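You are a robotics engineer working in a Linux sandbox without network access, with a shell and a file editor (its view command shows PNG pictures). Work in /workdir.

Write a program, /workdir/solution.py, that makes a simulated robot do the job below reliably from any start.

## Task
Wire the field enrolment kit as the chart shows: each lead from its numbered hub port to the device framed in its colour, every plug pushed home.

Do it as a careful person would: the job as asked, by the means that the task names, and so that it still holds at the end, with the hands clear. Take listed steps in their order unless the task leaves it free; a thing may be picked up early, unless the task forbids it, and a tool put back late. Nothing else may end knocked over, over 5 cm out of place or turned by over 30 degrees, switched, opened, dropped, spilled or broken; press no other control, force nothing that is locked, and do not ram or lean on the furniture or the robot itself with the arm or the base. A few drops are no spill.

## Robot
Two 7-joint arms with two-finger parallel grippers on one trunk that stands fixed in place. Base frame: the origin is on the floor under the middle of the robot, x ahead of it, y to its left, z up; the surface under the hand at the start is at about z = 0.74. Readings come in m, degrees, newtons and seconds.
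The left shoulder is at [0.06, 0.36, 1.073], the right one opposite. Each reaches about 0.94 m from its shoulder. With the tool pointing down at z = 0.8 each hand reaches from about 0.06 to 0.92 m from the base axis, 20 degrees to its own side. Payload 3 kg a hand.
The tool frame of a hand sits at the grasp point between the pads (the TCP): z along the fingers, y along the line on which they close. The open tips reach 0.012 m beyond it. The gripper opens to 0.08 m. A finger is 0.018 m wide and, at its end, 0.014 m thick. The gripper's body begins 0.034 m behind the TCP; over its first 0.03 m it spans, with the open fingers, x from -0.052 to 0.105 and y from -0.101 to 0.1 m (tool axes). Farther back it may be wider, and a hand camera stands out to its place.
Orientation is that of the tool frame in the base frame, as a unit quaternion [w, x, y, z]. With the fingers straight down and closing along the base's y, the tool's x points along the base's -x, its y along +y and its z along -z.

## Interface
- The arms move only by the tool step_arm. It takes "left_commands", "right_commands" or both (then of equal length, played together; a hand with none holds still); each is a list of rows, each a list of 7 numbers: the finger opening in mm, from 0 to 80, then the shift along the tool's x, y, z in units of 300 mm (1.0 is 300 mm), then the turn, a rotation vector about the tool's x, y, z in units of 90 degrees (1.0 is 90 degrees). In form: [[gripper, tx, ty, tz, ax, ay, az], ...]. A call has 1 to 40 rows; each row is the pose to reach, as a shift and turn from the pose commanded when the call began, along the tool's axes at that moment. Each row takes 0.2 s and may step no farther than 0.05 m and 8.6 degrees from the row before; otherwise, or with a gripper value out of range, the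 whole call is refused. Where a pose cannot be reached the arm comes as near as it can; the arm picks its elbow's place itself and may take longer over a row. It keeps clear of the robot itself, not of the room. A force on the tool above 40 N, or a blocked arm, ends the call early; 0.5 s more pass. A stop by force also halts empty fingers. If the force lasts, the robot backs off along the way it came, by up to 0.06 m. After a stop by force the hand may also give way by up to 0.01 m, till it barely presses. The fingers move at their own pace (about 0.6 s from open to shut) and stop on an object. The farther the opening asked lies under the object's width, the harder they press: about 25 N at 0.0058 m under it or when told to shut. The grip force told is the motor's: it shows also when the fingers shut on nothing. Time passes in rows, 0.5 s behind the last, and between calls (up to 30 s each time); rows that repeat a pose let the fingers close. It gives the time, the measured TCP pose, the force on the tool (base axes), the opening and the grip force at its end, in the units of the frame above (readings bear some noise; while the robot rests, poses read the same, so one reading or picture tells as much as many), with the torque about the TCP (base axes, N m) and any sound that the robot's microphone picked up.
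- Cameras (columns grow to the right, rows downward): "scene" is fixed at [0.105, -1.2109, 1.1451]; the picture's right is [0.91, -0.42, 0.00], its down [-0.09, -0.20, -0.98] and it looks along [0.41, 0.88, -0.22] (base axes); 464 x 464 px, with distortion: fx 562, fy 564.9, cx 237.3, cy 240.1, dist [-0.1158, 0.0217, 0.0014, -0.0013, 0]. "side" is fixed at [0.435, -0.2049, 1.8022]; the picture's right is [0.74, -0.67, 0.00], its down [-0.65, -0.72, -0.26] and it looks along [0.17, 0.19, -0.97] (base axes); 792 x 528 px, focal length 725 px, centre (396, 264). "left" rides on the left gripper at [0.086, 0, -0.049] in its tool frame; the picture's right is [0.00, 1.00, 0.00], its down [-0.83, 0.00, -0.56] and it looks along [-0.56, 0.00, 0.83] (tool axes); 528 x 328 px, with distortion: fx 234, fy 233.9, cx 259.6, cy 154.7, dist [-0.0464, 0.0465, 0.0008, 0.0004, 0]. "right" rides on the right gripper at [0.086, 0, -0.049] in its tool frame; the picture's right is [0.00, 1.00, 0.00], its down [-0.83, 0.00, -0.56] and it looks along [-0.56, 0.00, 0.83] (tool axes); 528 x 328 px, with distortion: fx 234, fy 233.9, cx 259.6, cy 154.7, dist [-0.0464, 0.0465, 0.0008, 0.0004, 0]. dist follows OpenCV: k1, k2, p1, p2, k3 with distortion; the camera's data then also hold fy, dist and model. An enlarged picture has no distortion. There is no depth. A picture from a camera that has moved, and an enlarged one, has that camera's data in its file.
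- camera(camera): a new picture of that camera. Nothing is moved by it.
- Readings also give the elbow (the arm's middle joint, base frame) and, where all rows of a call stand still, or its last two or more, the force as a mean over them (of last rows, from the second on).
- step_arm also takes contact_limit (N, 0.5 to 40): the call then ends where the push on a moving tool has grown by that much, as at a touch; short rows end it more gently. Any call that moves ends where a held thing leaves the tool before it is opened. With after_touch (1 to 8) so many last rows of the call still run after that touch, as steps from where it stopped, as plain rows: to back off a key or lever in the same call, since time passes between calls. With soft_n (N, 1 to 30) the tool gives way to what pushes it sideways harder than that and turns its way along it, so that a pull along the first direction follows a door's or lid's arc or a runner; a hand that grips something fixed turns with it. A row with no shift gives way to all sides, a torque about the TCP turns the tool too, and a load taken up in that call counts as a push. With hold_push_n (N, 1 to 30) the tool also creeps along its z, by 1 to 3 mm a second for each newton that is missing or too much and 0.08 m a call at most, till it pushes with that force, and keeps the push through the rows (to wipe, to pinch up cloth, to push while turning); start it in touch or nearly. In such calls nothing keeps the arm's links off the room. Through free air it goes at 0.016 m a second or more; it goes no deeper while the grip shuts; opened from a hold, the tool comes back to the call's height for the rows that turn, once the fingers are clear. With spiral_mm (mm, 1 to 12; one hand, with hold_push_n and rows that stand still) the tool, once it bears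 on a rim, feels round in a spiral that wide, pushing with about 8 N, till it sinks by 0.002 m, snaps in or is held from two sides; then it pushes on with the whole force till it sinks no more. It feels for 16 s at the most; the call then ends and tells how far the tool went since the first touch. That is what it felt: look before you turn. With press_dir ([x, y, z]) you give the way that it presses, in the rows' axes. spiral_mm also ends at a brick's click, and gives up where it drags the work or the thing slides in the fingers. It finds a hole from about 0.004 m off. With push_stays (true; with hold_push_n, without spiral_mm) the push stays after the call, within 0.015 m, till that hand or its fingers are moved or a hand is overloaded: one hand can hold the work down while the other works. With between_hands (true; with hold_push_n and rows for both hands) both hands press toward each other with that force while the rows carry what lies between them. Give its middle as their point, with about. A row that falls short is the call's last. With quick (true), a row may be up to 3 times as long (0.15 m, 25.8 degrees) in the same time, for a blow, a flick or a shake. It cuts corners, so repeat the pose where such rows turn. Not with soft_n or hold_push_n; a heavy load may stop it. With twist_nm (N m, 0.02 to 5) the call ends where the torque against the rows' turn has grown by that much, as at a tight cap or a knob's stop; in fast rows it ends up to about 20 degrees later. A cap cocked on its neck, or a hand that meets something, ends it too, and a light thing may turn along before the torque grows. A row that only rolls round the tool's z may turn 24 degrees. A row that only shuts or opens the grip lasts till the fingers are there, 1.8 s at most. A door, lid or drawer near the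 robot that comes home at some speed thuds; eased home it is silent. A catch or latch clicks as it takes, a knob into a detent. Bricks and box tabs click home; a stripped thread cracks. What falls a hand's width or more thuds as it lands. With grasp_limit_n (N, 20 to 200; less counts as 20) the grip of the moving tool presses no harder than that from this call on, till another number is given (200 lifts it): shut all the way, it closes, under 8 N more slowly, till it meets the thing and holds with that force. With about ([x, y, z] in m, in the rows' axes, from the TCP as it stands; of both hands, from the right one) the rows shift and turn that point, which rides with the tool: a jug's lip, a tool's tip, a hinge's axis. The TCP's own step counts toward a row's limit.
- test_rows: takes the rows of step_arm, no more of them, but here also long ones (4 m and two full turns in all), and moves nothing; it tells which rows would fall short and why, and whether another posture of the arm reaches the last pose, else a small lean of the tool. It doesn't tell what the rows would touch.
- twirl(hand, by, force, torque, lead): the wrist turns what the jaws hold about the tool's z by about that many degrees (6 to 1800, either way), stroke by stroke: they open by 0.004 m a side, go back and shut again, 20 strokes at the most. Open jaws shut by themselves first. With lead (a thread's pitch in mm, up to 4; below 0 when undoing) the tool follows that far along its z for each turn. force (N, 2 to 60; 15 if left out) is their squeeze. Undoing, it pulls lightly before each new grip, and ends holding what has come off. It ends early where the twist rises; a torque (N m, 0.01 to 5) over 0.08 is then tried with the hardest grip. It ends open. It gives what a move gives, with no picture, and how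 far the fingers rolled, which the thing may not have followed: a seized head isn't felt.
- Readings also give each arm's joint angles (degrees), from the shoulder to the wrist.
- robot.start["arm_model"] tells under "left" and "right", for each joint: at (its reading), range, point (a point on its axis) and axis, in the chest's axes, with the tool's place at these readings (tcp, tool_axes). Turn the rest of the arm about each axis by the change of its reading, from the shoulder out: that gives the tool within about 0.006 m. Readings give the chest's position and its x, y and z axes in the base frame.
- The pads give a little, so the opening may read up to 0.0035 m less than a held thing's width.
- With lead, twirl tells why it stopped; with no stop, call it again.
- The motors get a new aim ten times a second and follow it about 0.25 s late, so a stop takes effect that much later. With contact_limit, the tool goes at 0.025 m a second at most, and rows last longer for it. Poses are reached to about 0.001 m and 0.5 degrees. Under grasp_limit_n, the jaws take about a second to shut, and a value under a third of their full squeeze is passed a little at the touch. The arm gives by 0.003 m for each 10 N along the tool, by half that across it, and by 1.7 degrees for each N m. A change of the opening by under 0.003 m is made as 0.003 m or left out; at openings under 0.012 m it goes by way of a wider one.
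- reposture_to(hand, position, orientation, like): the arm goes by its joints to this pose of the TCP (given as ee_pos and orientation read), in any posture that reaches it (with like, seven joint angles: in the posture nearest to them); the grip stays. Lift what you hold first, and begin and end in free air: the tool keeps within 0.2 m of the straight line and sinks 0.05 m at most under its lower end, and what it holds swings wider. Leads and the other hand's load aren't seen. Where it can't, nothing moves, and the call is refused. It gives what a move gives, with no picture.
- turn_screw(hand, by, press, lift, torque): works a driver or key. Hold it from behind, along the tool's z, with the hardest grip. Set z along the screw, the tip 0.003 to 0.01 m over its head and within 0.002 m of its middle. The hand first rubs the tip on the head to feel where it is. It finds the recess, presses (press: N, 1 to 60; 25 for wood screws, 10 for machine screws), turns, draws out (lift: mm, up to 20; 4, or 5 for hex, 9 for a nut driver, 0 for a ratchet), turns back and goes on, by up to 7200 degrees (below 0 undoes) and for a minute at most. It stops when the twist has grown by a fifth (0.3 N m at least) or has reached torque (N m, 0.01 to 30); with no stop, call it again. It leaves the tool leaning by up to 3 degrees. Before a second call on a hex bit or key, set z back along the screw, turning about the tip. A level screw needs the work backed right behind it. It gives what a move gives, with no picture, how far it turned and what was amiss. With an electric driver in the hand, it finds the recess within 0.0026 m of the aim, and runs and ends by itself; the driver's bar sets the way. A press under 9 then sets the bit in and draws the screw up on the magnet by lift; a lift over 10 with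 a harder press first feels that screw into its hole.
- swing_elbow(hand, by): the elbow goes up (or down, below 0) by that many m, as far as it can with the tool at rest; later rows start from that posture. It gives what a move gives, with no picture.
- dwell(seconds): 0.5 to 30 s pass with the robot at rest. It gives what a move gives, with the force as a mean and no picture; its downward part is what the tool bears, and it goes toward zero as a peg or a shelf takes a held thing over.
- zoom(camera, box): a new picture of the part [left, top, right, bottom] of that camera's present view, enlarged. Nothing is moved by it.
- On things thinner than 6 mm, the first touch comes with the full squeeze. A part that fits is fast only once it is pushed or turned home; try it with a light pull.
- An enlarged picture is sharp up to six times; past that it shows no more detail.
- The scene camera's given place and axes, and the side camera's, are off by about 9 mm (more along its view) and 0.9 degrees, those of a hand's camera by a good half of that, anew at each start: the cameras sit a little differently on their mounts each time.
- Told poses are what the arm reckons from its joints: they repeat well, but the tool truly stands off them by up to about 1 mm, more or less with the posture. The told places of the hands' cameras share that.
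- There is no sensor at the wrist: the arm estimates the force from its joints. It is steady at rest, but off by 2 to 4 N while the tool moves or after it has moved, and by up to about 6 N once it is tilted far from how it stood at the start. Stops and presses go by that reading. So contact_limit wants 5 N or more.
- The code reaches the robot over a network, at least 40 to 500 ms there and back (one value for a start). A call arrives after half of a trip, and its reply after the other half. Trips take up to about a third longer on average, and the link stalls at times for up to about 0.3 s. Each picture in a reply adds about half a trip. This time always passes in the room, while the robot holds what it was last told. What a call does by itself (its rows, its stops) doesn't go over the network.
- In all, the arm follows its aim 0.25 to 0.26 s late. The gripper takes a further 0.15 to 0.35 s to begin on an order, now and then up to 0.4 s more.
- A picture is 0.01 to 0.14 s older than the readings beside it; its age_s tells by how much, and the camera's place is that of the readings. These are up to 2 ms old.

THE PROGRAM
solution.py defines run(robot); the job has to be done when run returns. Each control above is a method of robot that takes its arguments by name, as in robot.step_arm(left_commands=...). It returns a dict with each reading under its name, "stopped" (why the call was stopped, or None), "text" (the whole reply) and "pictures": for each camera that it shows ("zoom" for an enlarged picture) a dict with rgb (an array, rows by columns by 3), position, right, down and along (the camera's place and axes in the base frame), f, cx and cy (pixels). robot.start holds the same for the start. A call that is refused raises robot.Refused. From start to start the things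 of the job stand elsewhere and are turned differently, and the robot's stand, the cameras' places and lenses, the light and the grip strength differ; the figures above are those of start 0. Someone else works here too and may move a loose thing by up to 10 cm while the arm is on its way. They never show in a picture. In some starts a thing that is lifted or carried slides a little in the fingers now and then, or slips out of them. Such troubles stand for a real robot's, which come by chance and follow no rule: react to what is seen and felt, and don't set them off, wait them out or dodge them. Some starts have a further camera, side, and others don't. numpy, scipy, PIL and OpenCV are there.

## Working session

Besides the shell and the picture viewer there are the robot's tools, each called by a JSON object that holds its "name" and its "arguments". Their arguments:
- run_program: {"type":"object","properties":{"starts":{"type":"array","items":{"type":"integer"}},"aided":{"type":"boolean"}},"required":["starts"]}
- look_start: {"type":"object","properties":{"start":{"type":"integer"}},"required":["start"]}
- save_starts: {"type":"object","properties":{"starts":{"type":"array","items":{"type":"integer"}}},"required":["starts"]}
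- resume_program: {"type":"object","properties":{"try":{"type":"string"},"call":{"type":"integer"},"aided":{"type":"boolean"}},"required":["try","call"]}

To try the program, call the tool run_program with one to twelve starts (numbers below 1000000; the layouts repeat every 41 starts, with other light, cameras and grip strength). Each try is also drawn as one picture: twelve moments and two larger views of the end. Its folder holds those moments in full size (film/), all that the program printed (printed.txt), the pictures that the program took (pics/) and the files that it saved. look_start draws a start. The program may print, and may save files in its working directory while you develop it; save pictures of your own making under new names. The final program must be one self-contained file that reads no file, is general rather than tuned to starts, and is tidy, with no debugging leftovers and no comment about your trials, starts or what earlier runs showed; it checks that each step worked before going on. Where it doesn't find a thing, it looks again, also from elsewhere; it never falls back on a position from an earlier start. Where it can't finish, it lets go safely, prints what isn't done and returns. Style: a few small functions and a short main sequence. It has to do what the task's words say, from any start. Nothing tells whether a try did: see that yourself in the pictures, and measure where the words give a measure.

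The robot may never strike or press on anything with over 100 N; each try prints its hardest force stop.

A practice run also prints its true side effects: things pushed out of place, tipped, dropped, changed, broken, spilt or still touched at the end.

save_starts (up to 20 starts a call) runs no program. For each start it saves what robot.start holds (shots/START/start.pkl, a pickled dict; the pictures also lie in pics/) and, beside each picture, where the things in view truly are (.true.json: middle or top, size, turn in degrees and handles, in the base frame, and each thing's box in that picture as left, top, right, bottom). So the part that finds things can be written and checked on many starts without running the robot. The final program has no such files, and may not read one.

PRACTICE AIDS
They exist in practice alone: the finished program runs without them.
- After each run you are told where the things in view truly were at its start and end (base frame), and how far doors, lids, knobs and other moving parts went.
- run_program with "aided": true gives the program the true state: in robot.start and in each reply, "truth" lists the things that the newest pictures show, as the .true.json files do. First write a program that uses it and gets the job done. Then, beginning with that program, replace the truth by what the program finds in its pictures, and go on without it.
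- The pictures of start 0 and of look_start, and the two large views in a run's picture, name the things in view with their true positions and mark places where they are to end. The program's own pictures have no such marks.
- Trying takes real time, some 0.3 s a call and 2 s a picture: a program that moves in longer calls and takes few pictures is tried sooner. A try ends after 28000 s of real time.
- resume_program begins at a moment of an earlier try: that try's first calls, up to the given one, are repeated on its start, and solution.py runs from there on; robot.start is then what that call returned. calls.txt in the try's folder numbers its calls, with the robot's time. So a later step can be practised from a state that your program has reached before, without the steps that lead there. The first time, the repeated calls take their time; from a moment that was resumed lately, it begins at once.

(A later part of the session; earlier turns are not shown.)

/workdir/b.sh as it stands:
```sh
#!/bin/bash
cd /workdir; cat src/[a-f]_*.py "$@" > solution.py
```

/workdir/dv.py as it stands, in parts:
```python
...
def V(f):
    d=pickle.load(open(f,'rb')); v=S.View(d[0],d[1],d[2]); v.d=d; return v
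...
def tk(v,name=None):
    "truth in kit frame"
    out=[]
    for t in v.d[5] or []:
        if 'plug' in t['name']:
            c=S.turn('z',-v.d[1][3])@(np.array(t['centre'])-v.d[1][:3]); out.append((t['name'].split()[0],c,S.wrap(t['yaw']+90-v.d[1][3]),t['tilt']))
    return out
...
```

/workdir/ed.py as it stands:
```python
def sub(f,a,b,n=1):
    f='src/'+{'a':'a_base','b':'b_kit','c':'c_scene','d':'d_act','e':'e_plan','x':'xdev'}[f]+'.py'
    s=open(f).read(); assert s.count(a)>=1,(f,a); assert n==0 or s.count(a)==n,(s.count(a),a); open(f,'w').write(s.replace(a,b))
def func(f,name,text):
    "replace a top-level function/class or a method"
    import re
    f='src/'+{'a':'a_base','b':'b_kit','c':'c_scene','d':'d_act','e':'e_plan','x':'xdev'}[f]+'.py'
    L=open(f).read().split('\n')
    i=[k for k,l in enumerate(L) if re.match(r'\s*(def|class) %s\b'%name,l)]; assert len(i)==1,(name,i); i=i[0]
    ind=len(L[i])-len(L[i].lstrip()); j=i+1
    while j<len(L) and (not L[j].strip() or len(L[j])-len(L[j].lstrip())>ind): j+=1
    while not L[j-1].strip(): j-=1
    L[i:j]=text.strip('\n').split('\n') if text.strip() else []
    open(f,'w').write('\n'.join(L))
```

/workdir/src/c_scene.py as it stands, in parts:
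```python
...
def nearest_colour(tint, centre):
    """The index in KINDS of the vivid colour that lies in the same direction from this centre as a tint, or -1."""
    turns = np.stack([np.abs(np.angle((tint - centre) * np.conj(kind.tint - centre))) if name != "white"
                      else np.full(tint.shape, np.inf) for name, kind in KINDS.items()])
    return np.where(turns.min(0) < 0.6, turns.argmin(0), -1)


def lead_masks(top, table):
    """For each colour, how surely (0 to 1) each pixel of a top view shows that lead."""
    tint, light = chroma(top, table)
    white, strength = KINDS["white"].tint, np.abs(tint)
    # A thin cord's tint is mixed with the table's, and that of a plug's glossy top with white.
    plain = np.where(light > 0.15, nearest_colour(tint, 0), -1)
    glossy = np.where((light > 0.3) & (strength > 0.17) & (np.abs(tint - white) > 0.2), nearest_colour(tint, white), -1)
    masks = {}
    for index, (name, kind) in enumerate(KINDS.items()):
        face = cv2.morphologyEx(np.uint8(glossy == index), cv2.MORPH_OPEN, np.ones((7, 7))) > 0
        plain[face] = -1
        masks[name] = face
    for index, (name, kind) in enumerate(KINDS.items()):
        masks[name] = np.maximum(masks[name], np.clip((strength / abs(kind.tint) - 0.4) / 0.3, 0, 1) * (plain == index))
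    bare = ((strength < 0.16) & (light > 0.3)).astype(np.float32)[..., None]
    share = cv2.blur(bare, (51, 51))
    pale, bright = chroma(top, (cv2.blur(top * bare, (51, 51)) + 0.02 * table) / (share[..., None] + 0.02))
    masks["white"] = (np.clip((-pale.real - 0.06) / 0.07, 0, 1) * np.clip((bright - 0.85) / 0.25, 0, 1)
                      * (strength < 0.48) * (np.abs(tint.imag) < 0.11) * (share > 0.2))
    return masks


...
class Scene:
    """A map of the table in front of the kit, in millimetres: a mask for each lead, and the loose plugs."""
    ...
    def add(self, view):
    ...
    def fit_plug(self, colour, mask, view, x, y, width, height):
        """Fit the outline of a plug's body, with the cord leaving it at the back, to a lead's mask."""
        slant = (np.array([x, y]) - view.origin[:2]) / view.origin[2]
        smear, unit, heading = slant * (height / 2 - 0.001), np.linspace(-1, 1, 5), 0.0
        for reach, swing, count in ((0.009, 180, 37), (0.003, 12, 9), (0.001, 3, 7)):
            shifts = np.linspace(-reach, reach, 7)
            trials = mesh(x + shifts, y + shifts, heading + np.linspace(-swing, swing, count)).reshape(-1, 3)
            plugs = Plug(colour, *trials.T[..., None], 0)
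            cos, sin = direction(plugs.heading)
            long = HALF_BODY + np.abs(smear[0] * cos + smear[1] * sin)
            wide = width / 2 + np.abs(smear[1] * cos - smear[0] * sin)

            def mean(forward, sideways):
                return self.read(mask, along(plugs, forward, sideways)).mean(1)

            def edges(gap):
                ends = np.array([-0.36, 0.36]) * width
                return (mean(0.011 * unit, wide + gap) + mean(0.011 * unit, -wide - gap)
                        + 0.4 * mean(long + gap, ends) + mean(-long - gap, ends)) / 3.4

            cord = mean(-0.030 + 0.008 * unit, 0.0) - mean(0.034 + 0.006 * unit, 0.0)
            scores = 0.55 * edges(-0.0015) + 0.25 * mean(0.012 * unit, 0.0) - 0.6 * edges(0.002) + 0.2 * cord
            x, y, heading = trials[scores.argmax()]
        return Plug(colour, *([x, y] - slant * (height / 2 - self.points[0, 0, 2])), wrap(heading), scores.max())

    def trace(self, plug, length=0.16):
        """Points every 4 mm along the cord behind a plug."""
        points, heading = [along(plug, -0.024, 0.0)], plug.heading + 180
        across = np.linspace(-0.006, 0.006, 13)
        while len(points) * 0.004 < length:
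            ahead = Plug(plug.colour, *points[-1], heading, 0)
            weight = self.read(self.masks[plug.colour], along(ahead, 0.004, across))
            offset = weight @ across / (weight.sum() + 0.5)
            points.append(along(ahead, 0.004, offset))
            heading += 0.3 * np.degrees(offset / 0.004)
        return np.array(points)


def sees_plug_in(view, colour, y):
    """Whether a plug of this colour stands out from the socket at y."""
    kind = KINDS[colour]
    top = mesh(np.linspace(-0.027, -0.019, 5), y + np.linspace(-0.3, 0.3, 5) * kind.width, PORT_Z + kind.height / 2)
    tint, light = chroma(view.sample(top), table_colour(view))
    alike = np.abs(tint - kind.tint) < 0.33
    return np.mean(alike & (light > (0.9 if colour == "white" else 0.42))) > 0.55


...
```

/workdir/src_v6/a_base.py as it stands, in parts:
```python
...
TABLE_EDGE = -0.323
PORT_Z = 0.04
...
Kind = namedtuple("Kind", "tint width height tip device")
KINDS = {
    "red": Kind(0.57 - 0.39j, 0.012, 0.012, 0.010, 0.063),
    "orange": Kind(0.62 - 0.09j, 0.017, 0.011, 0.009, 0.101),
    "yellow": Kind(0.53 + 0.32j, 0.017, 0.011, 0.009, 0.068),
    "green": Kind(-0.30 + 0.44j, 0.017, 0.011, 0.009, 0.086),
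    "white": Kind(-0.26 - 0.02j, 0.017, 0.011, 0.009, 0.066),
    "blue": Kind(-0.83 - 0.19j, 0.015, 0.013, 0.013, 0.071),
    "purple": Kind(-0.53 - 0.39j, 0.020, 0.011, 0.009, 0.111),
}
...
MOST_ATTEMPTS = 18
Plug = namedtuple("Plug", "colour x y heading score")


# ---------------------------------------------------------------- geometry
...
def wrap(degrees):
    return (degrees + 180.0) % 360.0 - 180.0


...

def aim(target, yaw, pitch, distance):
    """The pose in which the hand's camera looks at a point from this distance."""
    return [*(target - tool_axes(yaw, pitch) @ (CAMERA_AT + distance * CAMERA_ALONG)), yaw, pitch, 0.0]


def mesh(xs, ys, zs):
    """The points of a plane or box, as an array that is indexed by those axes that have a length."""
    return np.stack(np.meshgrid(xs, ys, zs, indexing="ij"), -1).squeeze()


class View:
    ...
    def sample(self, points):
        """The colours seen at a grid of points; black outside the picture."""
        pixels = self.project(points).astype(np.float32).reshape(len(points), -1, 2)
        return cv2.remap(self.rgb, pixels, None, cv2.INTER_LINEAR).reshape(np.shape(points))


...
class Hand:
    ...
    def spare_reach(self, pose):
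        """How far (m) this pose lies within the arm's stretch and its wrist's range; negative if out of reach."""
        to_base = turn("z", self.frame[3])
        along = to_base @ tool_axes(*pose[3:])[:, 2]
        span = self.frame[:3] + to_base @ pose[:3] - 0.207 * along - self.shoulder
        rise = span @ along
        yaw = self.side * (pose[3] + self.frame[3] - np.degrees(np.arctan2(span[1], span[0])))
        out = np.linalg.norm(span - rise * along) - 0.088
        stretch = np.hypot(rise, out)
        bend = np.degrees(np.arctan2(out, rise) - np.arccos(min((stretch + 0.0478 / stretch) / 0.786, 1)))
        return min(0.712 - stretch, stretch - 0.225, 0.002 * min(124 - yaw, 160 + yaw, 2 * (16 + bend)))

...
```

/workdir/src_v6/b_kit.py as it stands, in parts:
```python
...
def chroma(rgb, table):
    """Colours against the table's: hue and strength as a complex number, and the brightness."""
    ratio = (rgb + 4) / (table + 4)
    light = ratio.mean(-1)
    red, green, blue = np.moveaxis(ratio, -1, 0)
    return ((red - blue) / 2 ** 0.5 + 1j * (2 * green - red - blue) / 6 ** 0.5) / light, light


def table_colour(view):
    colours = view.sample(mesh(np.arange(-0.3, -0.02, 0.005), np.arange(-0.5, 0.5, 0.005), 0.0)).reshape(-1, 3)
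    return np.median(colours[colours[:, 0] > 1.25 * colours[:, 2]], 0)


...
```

```bash
cd /workdir && cat > t_flip.py <<'E'
"flips, misses and ghosts against the truth (flat plugs only)"
from dv import *
import sys
from collections import Counter
fs=sorted(glob.glob('runs/025*/p*_survey.pkl'))[::int(sys.argv[1])]+sorted(glob.glob('runs/025*/p*_look_closely.pkl'))[::2]
C=Counter(); flips=[]; off=[]; gh=[]; miss=[]
for f in fs:
    v=V(f); T=tk(v); k='s' if 'survey' in f else 'c'
    if k=='c':
        c0=v.origin-v.axes[:,2]*v.origin[2]/v.axes[2,2]
        sc=S.Scene((max(c0[0]-.1,-.37),min(c0[0]+.1,-.002)),(c0[1]-.1,c0[1]+.1)).add(v); near=lambda c:np.hypot(*(c[:2]-c0[:2]))<.04
    else: sc=S.Scene().add(v); near=lambda c:abs(c[1]-v.origin[1])<.25 and c[0]>-.31
    for col,c,yaw,tilt in T:
        if c[2]>.0068 or not near(c): continue
        cand=[p for p in sc.plugs if p.colour==col and np.hypot(p.x-c[0],p.y-c[1])<.012]; C[k,'n']+=1
        if not cand: C[k,'miss',col]+=1; miss.append((f,col,c)); continue
        p=cand[0]; d=np.array([p.x,p.y])-c[:2]
        if abs(S.wrap(p.heading-yaw))>90 and np.sin(np.radians(p.heading))*p.y<0: C[k,'flip',col]+=1; flips.append((f,col,c,yaw,p))
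        elif np.hypot(*d)>.004: C[k,'off',col]+=1
    for p in sc.plugs:
        if p.colour not in('blue','purple') and near(np.array([p.x,p.y])) and not any(col==p.colour and np.hypot(p.x-c[0],p.y-c[1])<.03 for col,c,_,_ in T): C[k,'ghost',p.colour]+=1; gh.append((f,p.colour,np.array([p.x,p.y,0]),p.score))
print(sorted(C.items())); pickle.dump((miss,gh,flips),open('miss.pkl','wb'))
E
time python3 t_flip.py 5
python3 - <<'E'
from ed import *
sub('a','"purple": Kind(-0.53 - 0.39j, 0.020, 0.011,','"purple": Kind(-0.53 - 0.39j, 0.020, 0.0125,')
func('c','lead_masks','''
def lead_masks(top, table):
    """For each colour, how surely (0 to 1) each pixel of a top view shows that lead."""
    tint, light = chroma(top, table)
    white, strength = KINDS["white"].tint, np.abs(tint)
    bare = ((strength < 0.16) & (light > 0.3)).astype(np.float32)[..., None]
    share = cv2.blur(bare, (51, 51))
    faint, bright = chroma(top, (cv2.blur(top * bare, (51, 51)) + 0.02 * table) / (share[..., None] + 0.02))
    # A thin cord's tint is mixed with the table's, and that of a plug's glossy top with white.
    plain = np.where(light > 0.15, nearest_colour(tint, 0), -1)
    vivid = (strength > 0.17) | ((faint.real > 0.05) & (faint.imag < -0.02) & (bright > 0.95))
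    glossy = np.where((light > 0.3) & vivid & (np.abs(tint - white) > 0.2), nearest_colour(tint, white), -1)
    masks = {name: cv2.morphologyEx(np.uint8(glossy == index), cv2.MORPH_OPEN, np.ones((7, 7)))
             for index, name in enumerate(KINDS)}
    plain[np.any(list(masks.values()), 0)] = -1
    for index, (name, kind) in enumerate(KINDS.items()):
        masks[name] = np.maximum(masks[name], np.clip((strength / abs(kind.tint) - 0.4) / 0.3, 0, 1) * (plain == index))
    masks["white"] = (np.clip((-faint.real - 0.06) / 0.07, 0, 1) * np.clip((bright - 0.85) / 0.25, 0, 1)
                      * (strength < 0.48) * (np.abs(tint.imag) < 0.11) * (share > 0.2))
    return masks
''')
sub('c','''            cord = mean(-0.030 + 0.008 * unit, 0.0) - mean(0.034 + 0.006 * unit, 0.0)
            scores = 0.55 * edges(-0.0015) + 0.25 * mean(0.012 * unit, 0.0) - 0.6 * edges(0.002) + 0.2 * cord
''','''            boot = mean(-long - 0.004 + 0.002 * unit, 0.0) - mean(long + 0.004 + 0.002 * unit, 0.0)
            cord = mean(-0.030 + 0.008 * unit, 0.0) - mean(0.034 + 0.006 * unit, 0.0)
            scores = (0.55 * edges(-0.0015) + 0.25 * mean(0.012 * unit, 0.0) - 0.6 * edges(0.002)
                      + 0.05 * boot + 0.14 * cord + 0.01 * np.sign(y) * sin[:, 0])
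''')
sub('c','''    def trace(self, plug''','''    def overhang(self, colour):
        """Stand-ins for a plug that hangs over the table's edge: the place where its cord leaves the table, if any."""
        seen = self.points[(self.masks[colour] > 0.5) & (self.points[..., 0] > TABLE_EDGE)][:, :2]
        rim = seen[seen[:, 0] < TABLE_EDGE + 0.008]
        if len(rim) < 20:
            return []
        place = rim[np.argsort(rim[:, 1])[len(rim) // 2]]
        outward = place - seen[np.linalg.norm(seen - place, axis=1) < 0.05].mean(0)
        return [Plug(colour, *place, bearing(outward), UNSEEN)]

    def trace(self, plug''')
sub('a','''def aim(target''','''def bearing(vector):
    return np.degrees(np.arctan2(vector[1], vector[0]))


def aim(target''')
sub('a','''Plug = namedtuple("Plug", "colour x y heading score")
''','''Plug = namedtuple("Plug", "colour x y heading score")
UNSEEN = -1
''')
sub('a','np.degrees(np.arctan2(span[1], span[0]))','bearing(span)')
sub('c','''    top = mesh(np.linspace(-0.027, -0.019, 5), y + np.linspace(-0.3, 0.3, 5) * kind.width, PORT_Z + kind.height / 2)
    tint, light = chroma(view.sample(top), table_colour(view))
    alike = np.abs(tint - kind.tint) < 0.33
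    return np.mean(alike & (light > (0.9 if colour == "white" else 0.42))) > 0.55
''','''    top = mesh(np.linspace(-0.027, -0.009, 10), y + np.linspace(-0.3, 0.3, 5) * kind.width, PORT_Z + kind.height / 2)
    tint, light = chroma(view.sample(top), table_colour(view))
    alike = (np.abs(tint - kind.tint) < 0.33) & (light > (0.9 if colour == "white" else 0.42))
    return np.sum(alike.mean(1) > 0.7) >= 4
''')
E
./b.sh; python3 t_flip.py 5
```

```text
[(('c', 'flip', 'orange'), 1), (('c', 'ghost', 'orange'), 4), (('c', 'ghost', 'yellow'), 2), (('c', 'miss', 'orange'), 1), (('c', 'n'), 94), (('s', 'flip', 'green'), 2), (('s', 'flip', 'orange'), 4), (('s', 'flip', 'red'), 10), (('s', 'flip', 'white'), 1), (('s', 'flip', 'yellow'), 3), (('s', 'ghost', 'green'), 1), (('s', 'ghost', 'orange'), 121), (('s', 'ghost', 'red'), 2), (('s', 'ghost', 'white'), 23), (('s', 'ghost', 'yellow'), 166), (('s', 'miss', 'green'), 8), (('s', 'miss', 'orange'), 3), (('s', 'miss', 'red'), 2), (('s', 'miss', 'yellow'), 2), (('s', 'n'), 481), (('s', 'off', 'orange'), 2), (('s', 'off', 'white'), 4), (('s', 'off', 'yellow'), 4)]
[(('c', 'ghost', 'orange'), 2), (('c', 'ghost', 'yellow'), 2), (('c', 'miss', 'orange'), 1), (('c', 'n'), 94), (('s', 'flip', 'green'), 1), (('s', 'flip', 'white'), 1), (('s', 'ghost', 'green'), 1), (('s', 'ghost', 'orange'), 112), (('s', 'ghost', 'red'), 1), (('s', 'ghost', 'white'), 13), (('s', 'ghost', 'yellow'), 107), (('s', 'miss', 'green'), 8), (('s', 'miss', 'orange'), 3), (('s', 'miss', 'red'), 2), (('s', 'miss', 'yellow'), 2), (('s', 'n'), 481), (('s', 'off', 'orange'), 1), (('s', 'off', 'white'), 5), (('s', 'off', 'yellow'), 5)]
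real	2m51.547s
user	2m37.425s
sys	0m8.401s
```

```bash
cd /workdir && cat src/a_base.py
```

```text
"""Wire the enrolment kit: each lead from its numbered hub port to the device framed in its colour.

Places are given in the kit's frame (m): x = 0 on the kit's face and negative in front of it,
y = 0 at the hub's middle port, z = 0 on the table. A hand's pose is (x, y, z, yaw, pitch, roll):
yaw 0 looks at the kit, and a positive pitch leans the hand back over the cord of a held plug.
"""
import contextlib
import copy
import itertools
from collections import Counter, namedtuple

import cv2
import numpy as np
from scipy import ndimage, optimize
from scipy.spatial.transform import Rotation

TABLE_Z = 0.74
TABLE_EDGE = -0.323
PORT_Z = 0.04
PORT_Y = 0.038 * np.arange(3, -4, -1)
CAMERA_AT = np.array([0.086, 0.0, -0.049])
CAMERA_ALONG = np.array([-0.56, 0.0, 0.83])
ELBOW_ON_TOP = [0, 10, 0, 120, 0, 60, 0]

# A lead's tint (see chroma), its plugs' size and the height of its device.
Kind = namedtuple("Kind", "tint width height tip device")
KINDS = {
    "red": Kind(0.57 - 0.39j, 0.012, 0.012, 0.010, 0.063),
    "orange": Kind(0.62 - 0.09j, 0.017, 0.011, 0.009, 0.101),
    "yellow": Kind(0.53 + 0.32j, 0.017, 0.011, 0.009, 0.068),
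    "green": Kind(-0.30 + 0.44j, 0.017, 0.011, 0.009, 0.086),
    "white": Kind(-0.26 - 0.02j, 0.017, 0.011, 0.009, 0.066),
    "blue": Kind(-0.83 - 0.19j, 0.015, 0.013, 0.013, 0.071),
    "purple": Kind(-0.53 - 0.39j, 0.020, 0.0125, 0.009, 0.111),
}
HUB_HEIGHT = 0.076
HALF_BODY = 0.015
CORD_SPAN = 0.5
CORD_WIDTH = 0.005
MOST_ATTEMPTS = 18
Plug = namedtuple("Plug", "colour x y heading score")
UNSEEN = -1


# ---------------------------------------------------------------- geometry

def turn(axis, degrees):
    cos, sin = direction(degrees)
    return np.roll([[1.0, 0.0, 0.0], [0.0, cos, -sin], [0.0, sin, cos]], "xyz".index(axis), (0, 1))


def tool_axes(yaw, pitch, roll=0.0):
    return turn("z", yaw) @ turn("x", roll) @ turn("y", -pitch) @ np.diag([-1.0, 1.0, -1.0])


def wrap(degrees):
    return (degrees + 180.0) % 360.0 - 180.0


def direction(degrees):
    return np.array([np.cos(np.radians(degrees)), np.sin(np.radians(degrees))])


def bearing(vector):
    return np.degrees(np.arctan2(vector[1], vector[0]))


def aim(target, yaw, pitch, distance):
    """The pose in which the hand's camera looks at a point from this distance."""
    return [*(target - tool_axes(yaw, pitch) @ (CAMERA_AT + distance * CAMERA_ALONG)), yaw, pitch, 0.0]


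def mesh(xs, ys, zs):
    """The points of a plane or box, as an array that is indexed by those axes that have a length."""
    return np.stack(np.meshgrid(xs, ys, zs, indexing="ij"), -1).squeeze()


class View:
    """A picture and its camera, in the kit's frame."""

    def __init__(self, picture, frame, mount):
        self.picture = picture
        self.rgb = np.asarray(picture["rgb"], np.float32)
        axes = np.stack([picture[key] for key in ("right", "down", "along")], 1)
        to_kit = turn("z", -frame[3])
        self.origin = to_kit @ (picture["position"] + axes @ mount[:3] - frame[:3])
        self.axes = to_kit @ axes @ Rotation.from_rotvec(mount[3:], degrees=True).as_matrix()

    def project(self, points):
        picture, local = self.picture, (np.asarray(points) - self.origin) @ self.axes
        depth = np.maximum(local[..., 2], 1e-3)
        x, y = np.clip(local[..., 0] / depth, -1.6, 1.6), np.clip(local[..., 1] / depth, -1.6, 1.6)
        if "dist" in picture:
            k1, k2, p1, p2, k3 = picture["dist"]
            r2 = x * x + y * y
            gain = 1 + r2 * (k1 + r2 * (k2 + r2 * k3))
            x, y = (x * gain + 2 * p1 * x * y + p2 * (r2 + 2 * x * x),
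                    y * gain + 2 * p2 * x * y + p1 * (r2 + 2 * y * y))
        return np.stack([picture["cx"] + picture["f"] * x,
                         picture["cy"] + picture.get("fy", picture["f"]) * y], -1)

    def sample(self, points):
        """The colours seen at a grid of points; black outside the picture."""
        pixels = self.project(points).astype(np.float32).reshape(len(points), -1, 2)
        return cv2.remap(self.rgb, pixels, None, cv2.INTER_LINEAR).reshape(np.shape(points))


# ---------------------------------------------------------------- the hands

class Hand:
    """One arm, with its own estimate of the kit's frame and of its camera's mounting error."""

    def __init__(self, robot, name):
        self.robot, self.name, self.reply = robot, name, robot.start
        self.side = 1 if name == "left" else -1
        self.shoulder = np.add(robot.start["chest position"], robot.start["arm_model"][name]["point"][0])
        self.frame = np.array([0.0, 0.0, TABLE_Z, 0.0])
        self.mount = np.zeros(6)
        self.grip = 80
        self.pose = np.zeros(6)
        self.pose = self.measured()
        self.snapped = False

    def reading(self, key):
        return np.array(self.reply[f"{self.name}_{key}"])

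    def measured(self):
        to_kit = turn("z", -self.frame[3])
        axes = to_kit @ Rotation.from_quat(np.roll(self.reading("orientation"), -1)).as_matrix()
        yaw, roll, pitch = Rotation.from_matrix(axes @ tool_axes(0, 0)).as_euler("ZXY", degrees=True)
        place = to_kit @ (self.reading("ee_pos") - self.frame[:3])
        return np.array([*place, self.pose[3] + wrap(yaw - self.pose[3]), -pitch, roll])

    def force(self):
        return turn("z", -self.frame[3]) @ self.reading("ft_force")

    def set_frame(self, frame):
        self.frame = np.array(frame)
        self.pose = self.measured()

    def spare_reach(self, pose):
        """How far (m) this pose lies within the arm's stretch and its wrist's range; negative if out of reach."""
        to_base = turn("z", self.frame[3])
        along = to_base @ tool_axes(*pose[3:])[:, 2]
        span = self.frame[:3] + to_base @ pose[:3] - 0.207 * along - self.shoulder
        rise = span @ along
        yaw = self.side * (pose[3] + self.frame[3] - bearing(span))
        out = np.linalg.norm(span - rise * along) - 0.088
        stretch = np.hypot(rise, out)
        bend = np.degrees(np.arctan2(out, rise) - np.arccos(min((stretch + 0.0478 / stretch) / 0.786, 1)))
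        return min(0.712 - stretch, stretch - 0.225, 0.002 * min(124 - yaw, 160 + yaw, 2 * (16 + bend)))

    def rows(self, path):
        axes = tool_axes(*self.pose[3:])
        return [[float(self.grip), *((pose[:3] - self.pose[:3]) @ axes / 0.3).tolist(),
                 *(Rotation.from_matrix(axes.T @ tool_axes(*pose[3:])).as_rotvec(degrees=True) / 90).tolist()]
                for pose in path]

    def move(self, *waypoints, grip=None, step=0.045, hold=0, touching=False, **options):
        """Go through the waypoints (poses, or their first numbers). Returns False if the arm was stopped."""
        self.grip = self.grip if grip is None else grip
        path = [self.pose]
        for waypoint in waypoints:
            change = np.concatenate([waypoint, path[-1][len(waypoint):]]) - path[-1]
            count = int(max(np.linalg.norm(change[:3]) / step, np.linalg.norm(change[3:]) / 8) + 1)
            path += [path[-1] + change * (k + 1) / count for k in range(count)]
        path = path[1:] + [path[-1]] * hold
        for first in range(0, len(path), 40):
            part = path[first:first + 40]
            self.reply = self.robot.step_arm(**{f"{self.name}_commands": self.rows(part)}, **options)
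            self.snapped |= "snap" in self.reply["text"].partition("heard")[2]
            error = self.measured() - part[-1]
            lost = self.reply["stopped"] or (not touching and np.linalg.norm(error[:3]) > 0.004)
            self.pose = part[-1] + error * (1.0 if lost else 0.0 if touching else 0.4)
            if self.reply["stopped"]:
                return False
        return True

    def shift(self, dx=0.0, dy=0.0, dz=0.0, **options):
        return self.move(self.pose[:3] + [dx, dy, dz], **options)

    def look(self, box=None):
        """A picture from the hand's camera, enlarged if a box is given."""
        if box is None:
            picture = self.robot.camera(camera=self.name)["pictures"][self.name]
        else:
            picture = self.robot.zoom(camera=self.name, box=[int(edge) for edge in box])["pictures"]["zoom"]
        return View(picture, self.frame, self.mount)

    def off_by(self, pose):
        return np.linalg.norm(self.measured()[:3] - pose[:3])

    def unwind(self):
        """Rise into free air and bring the arm's elbow back on top."""
        self.move([*self.pose[:2], max(self.pose[2], 0.15)], [min(self.pose[0], -0.2), self.pose[1], 0.27, 0, 0, 0])
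        with contextlib.suppress(self.robot.Refused):
            self.reply = self.robot.reposture_to(hand=self.name, position=(self.shoulder + [0.42, 0, 0]).tolist(),
                                                 orientation=[0, 0, 1, 0], like=ELBOW_ON_TOP)
        self.pose = self.measured()

    def park(self):
        place = turn("z", -self.frame[3]) @ (self.shoulder + [0.42, 0.34 * self.side, -0.1] - self.frame[:3])
        if np.linalg.norm(place - self.pose[:3]) > 0.02:
            self.move([*self.pose[:2], max(self.pose[2], 0.15)], [*place, 0, 0, 0])
```

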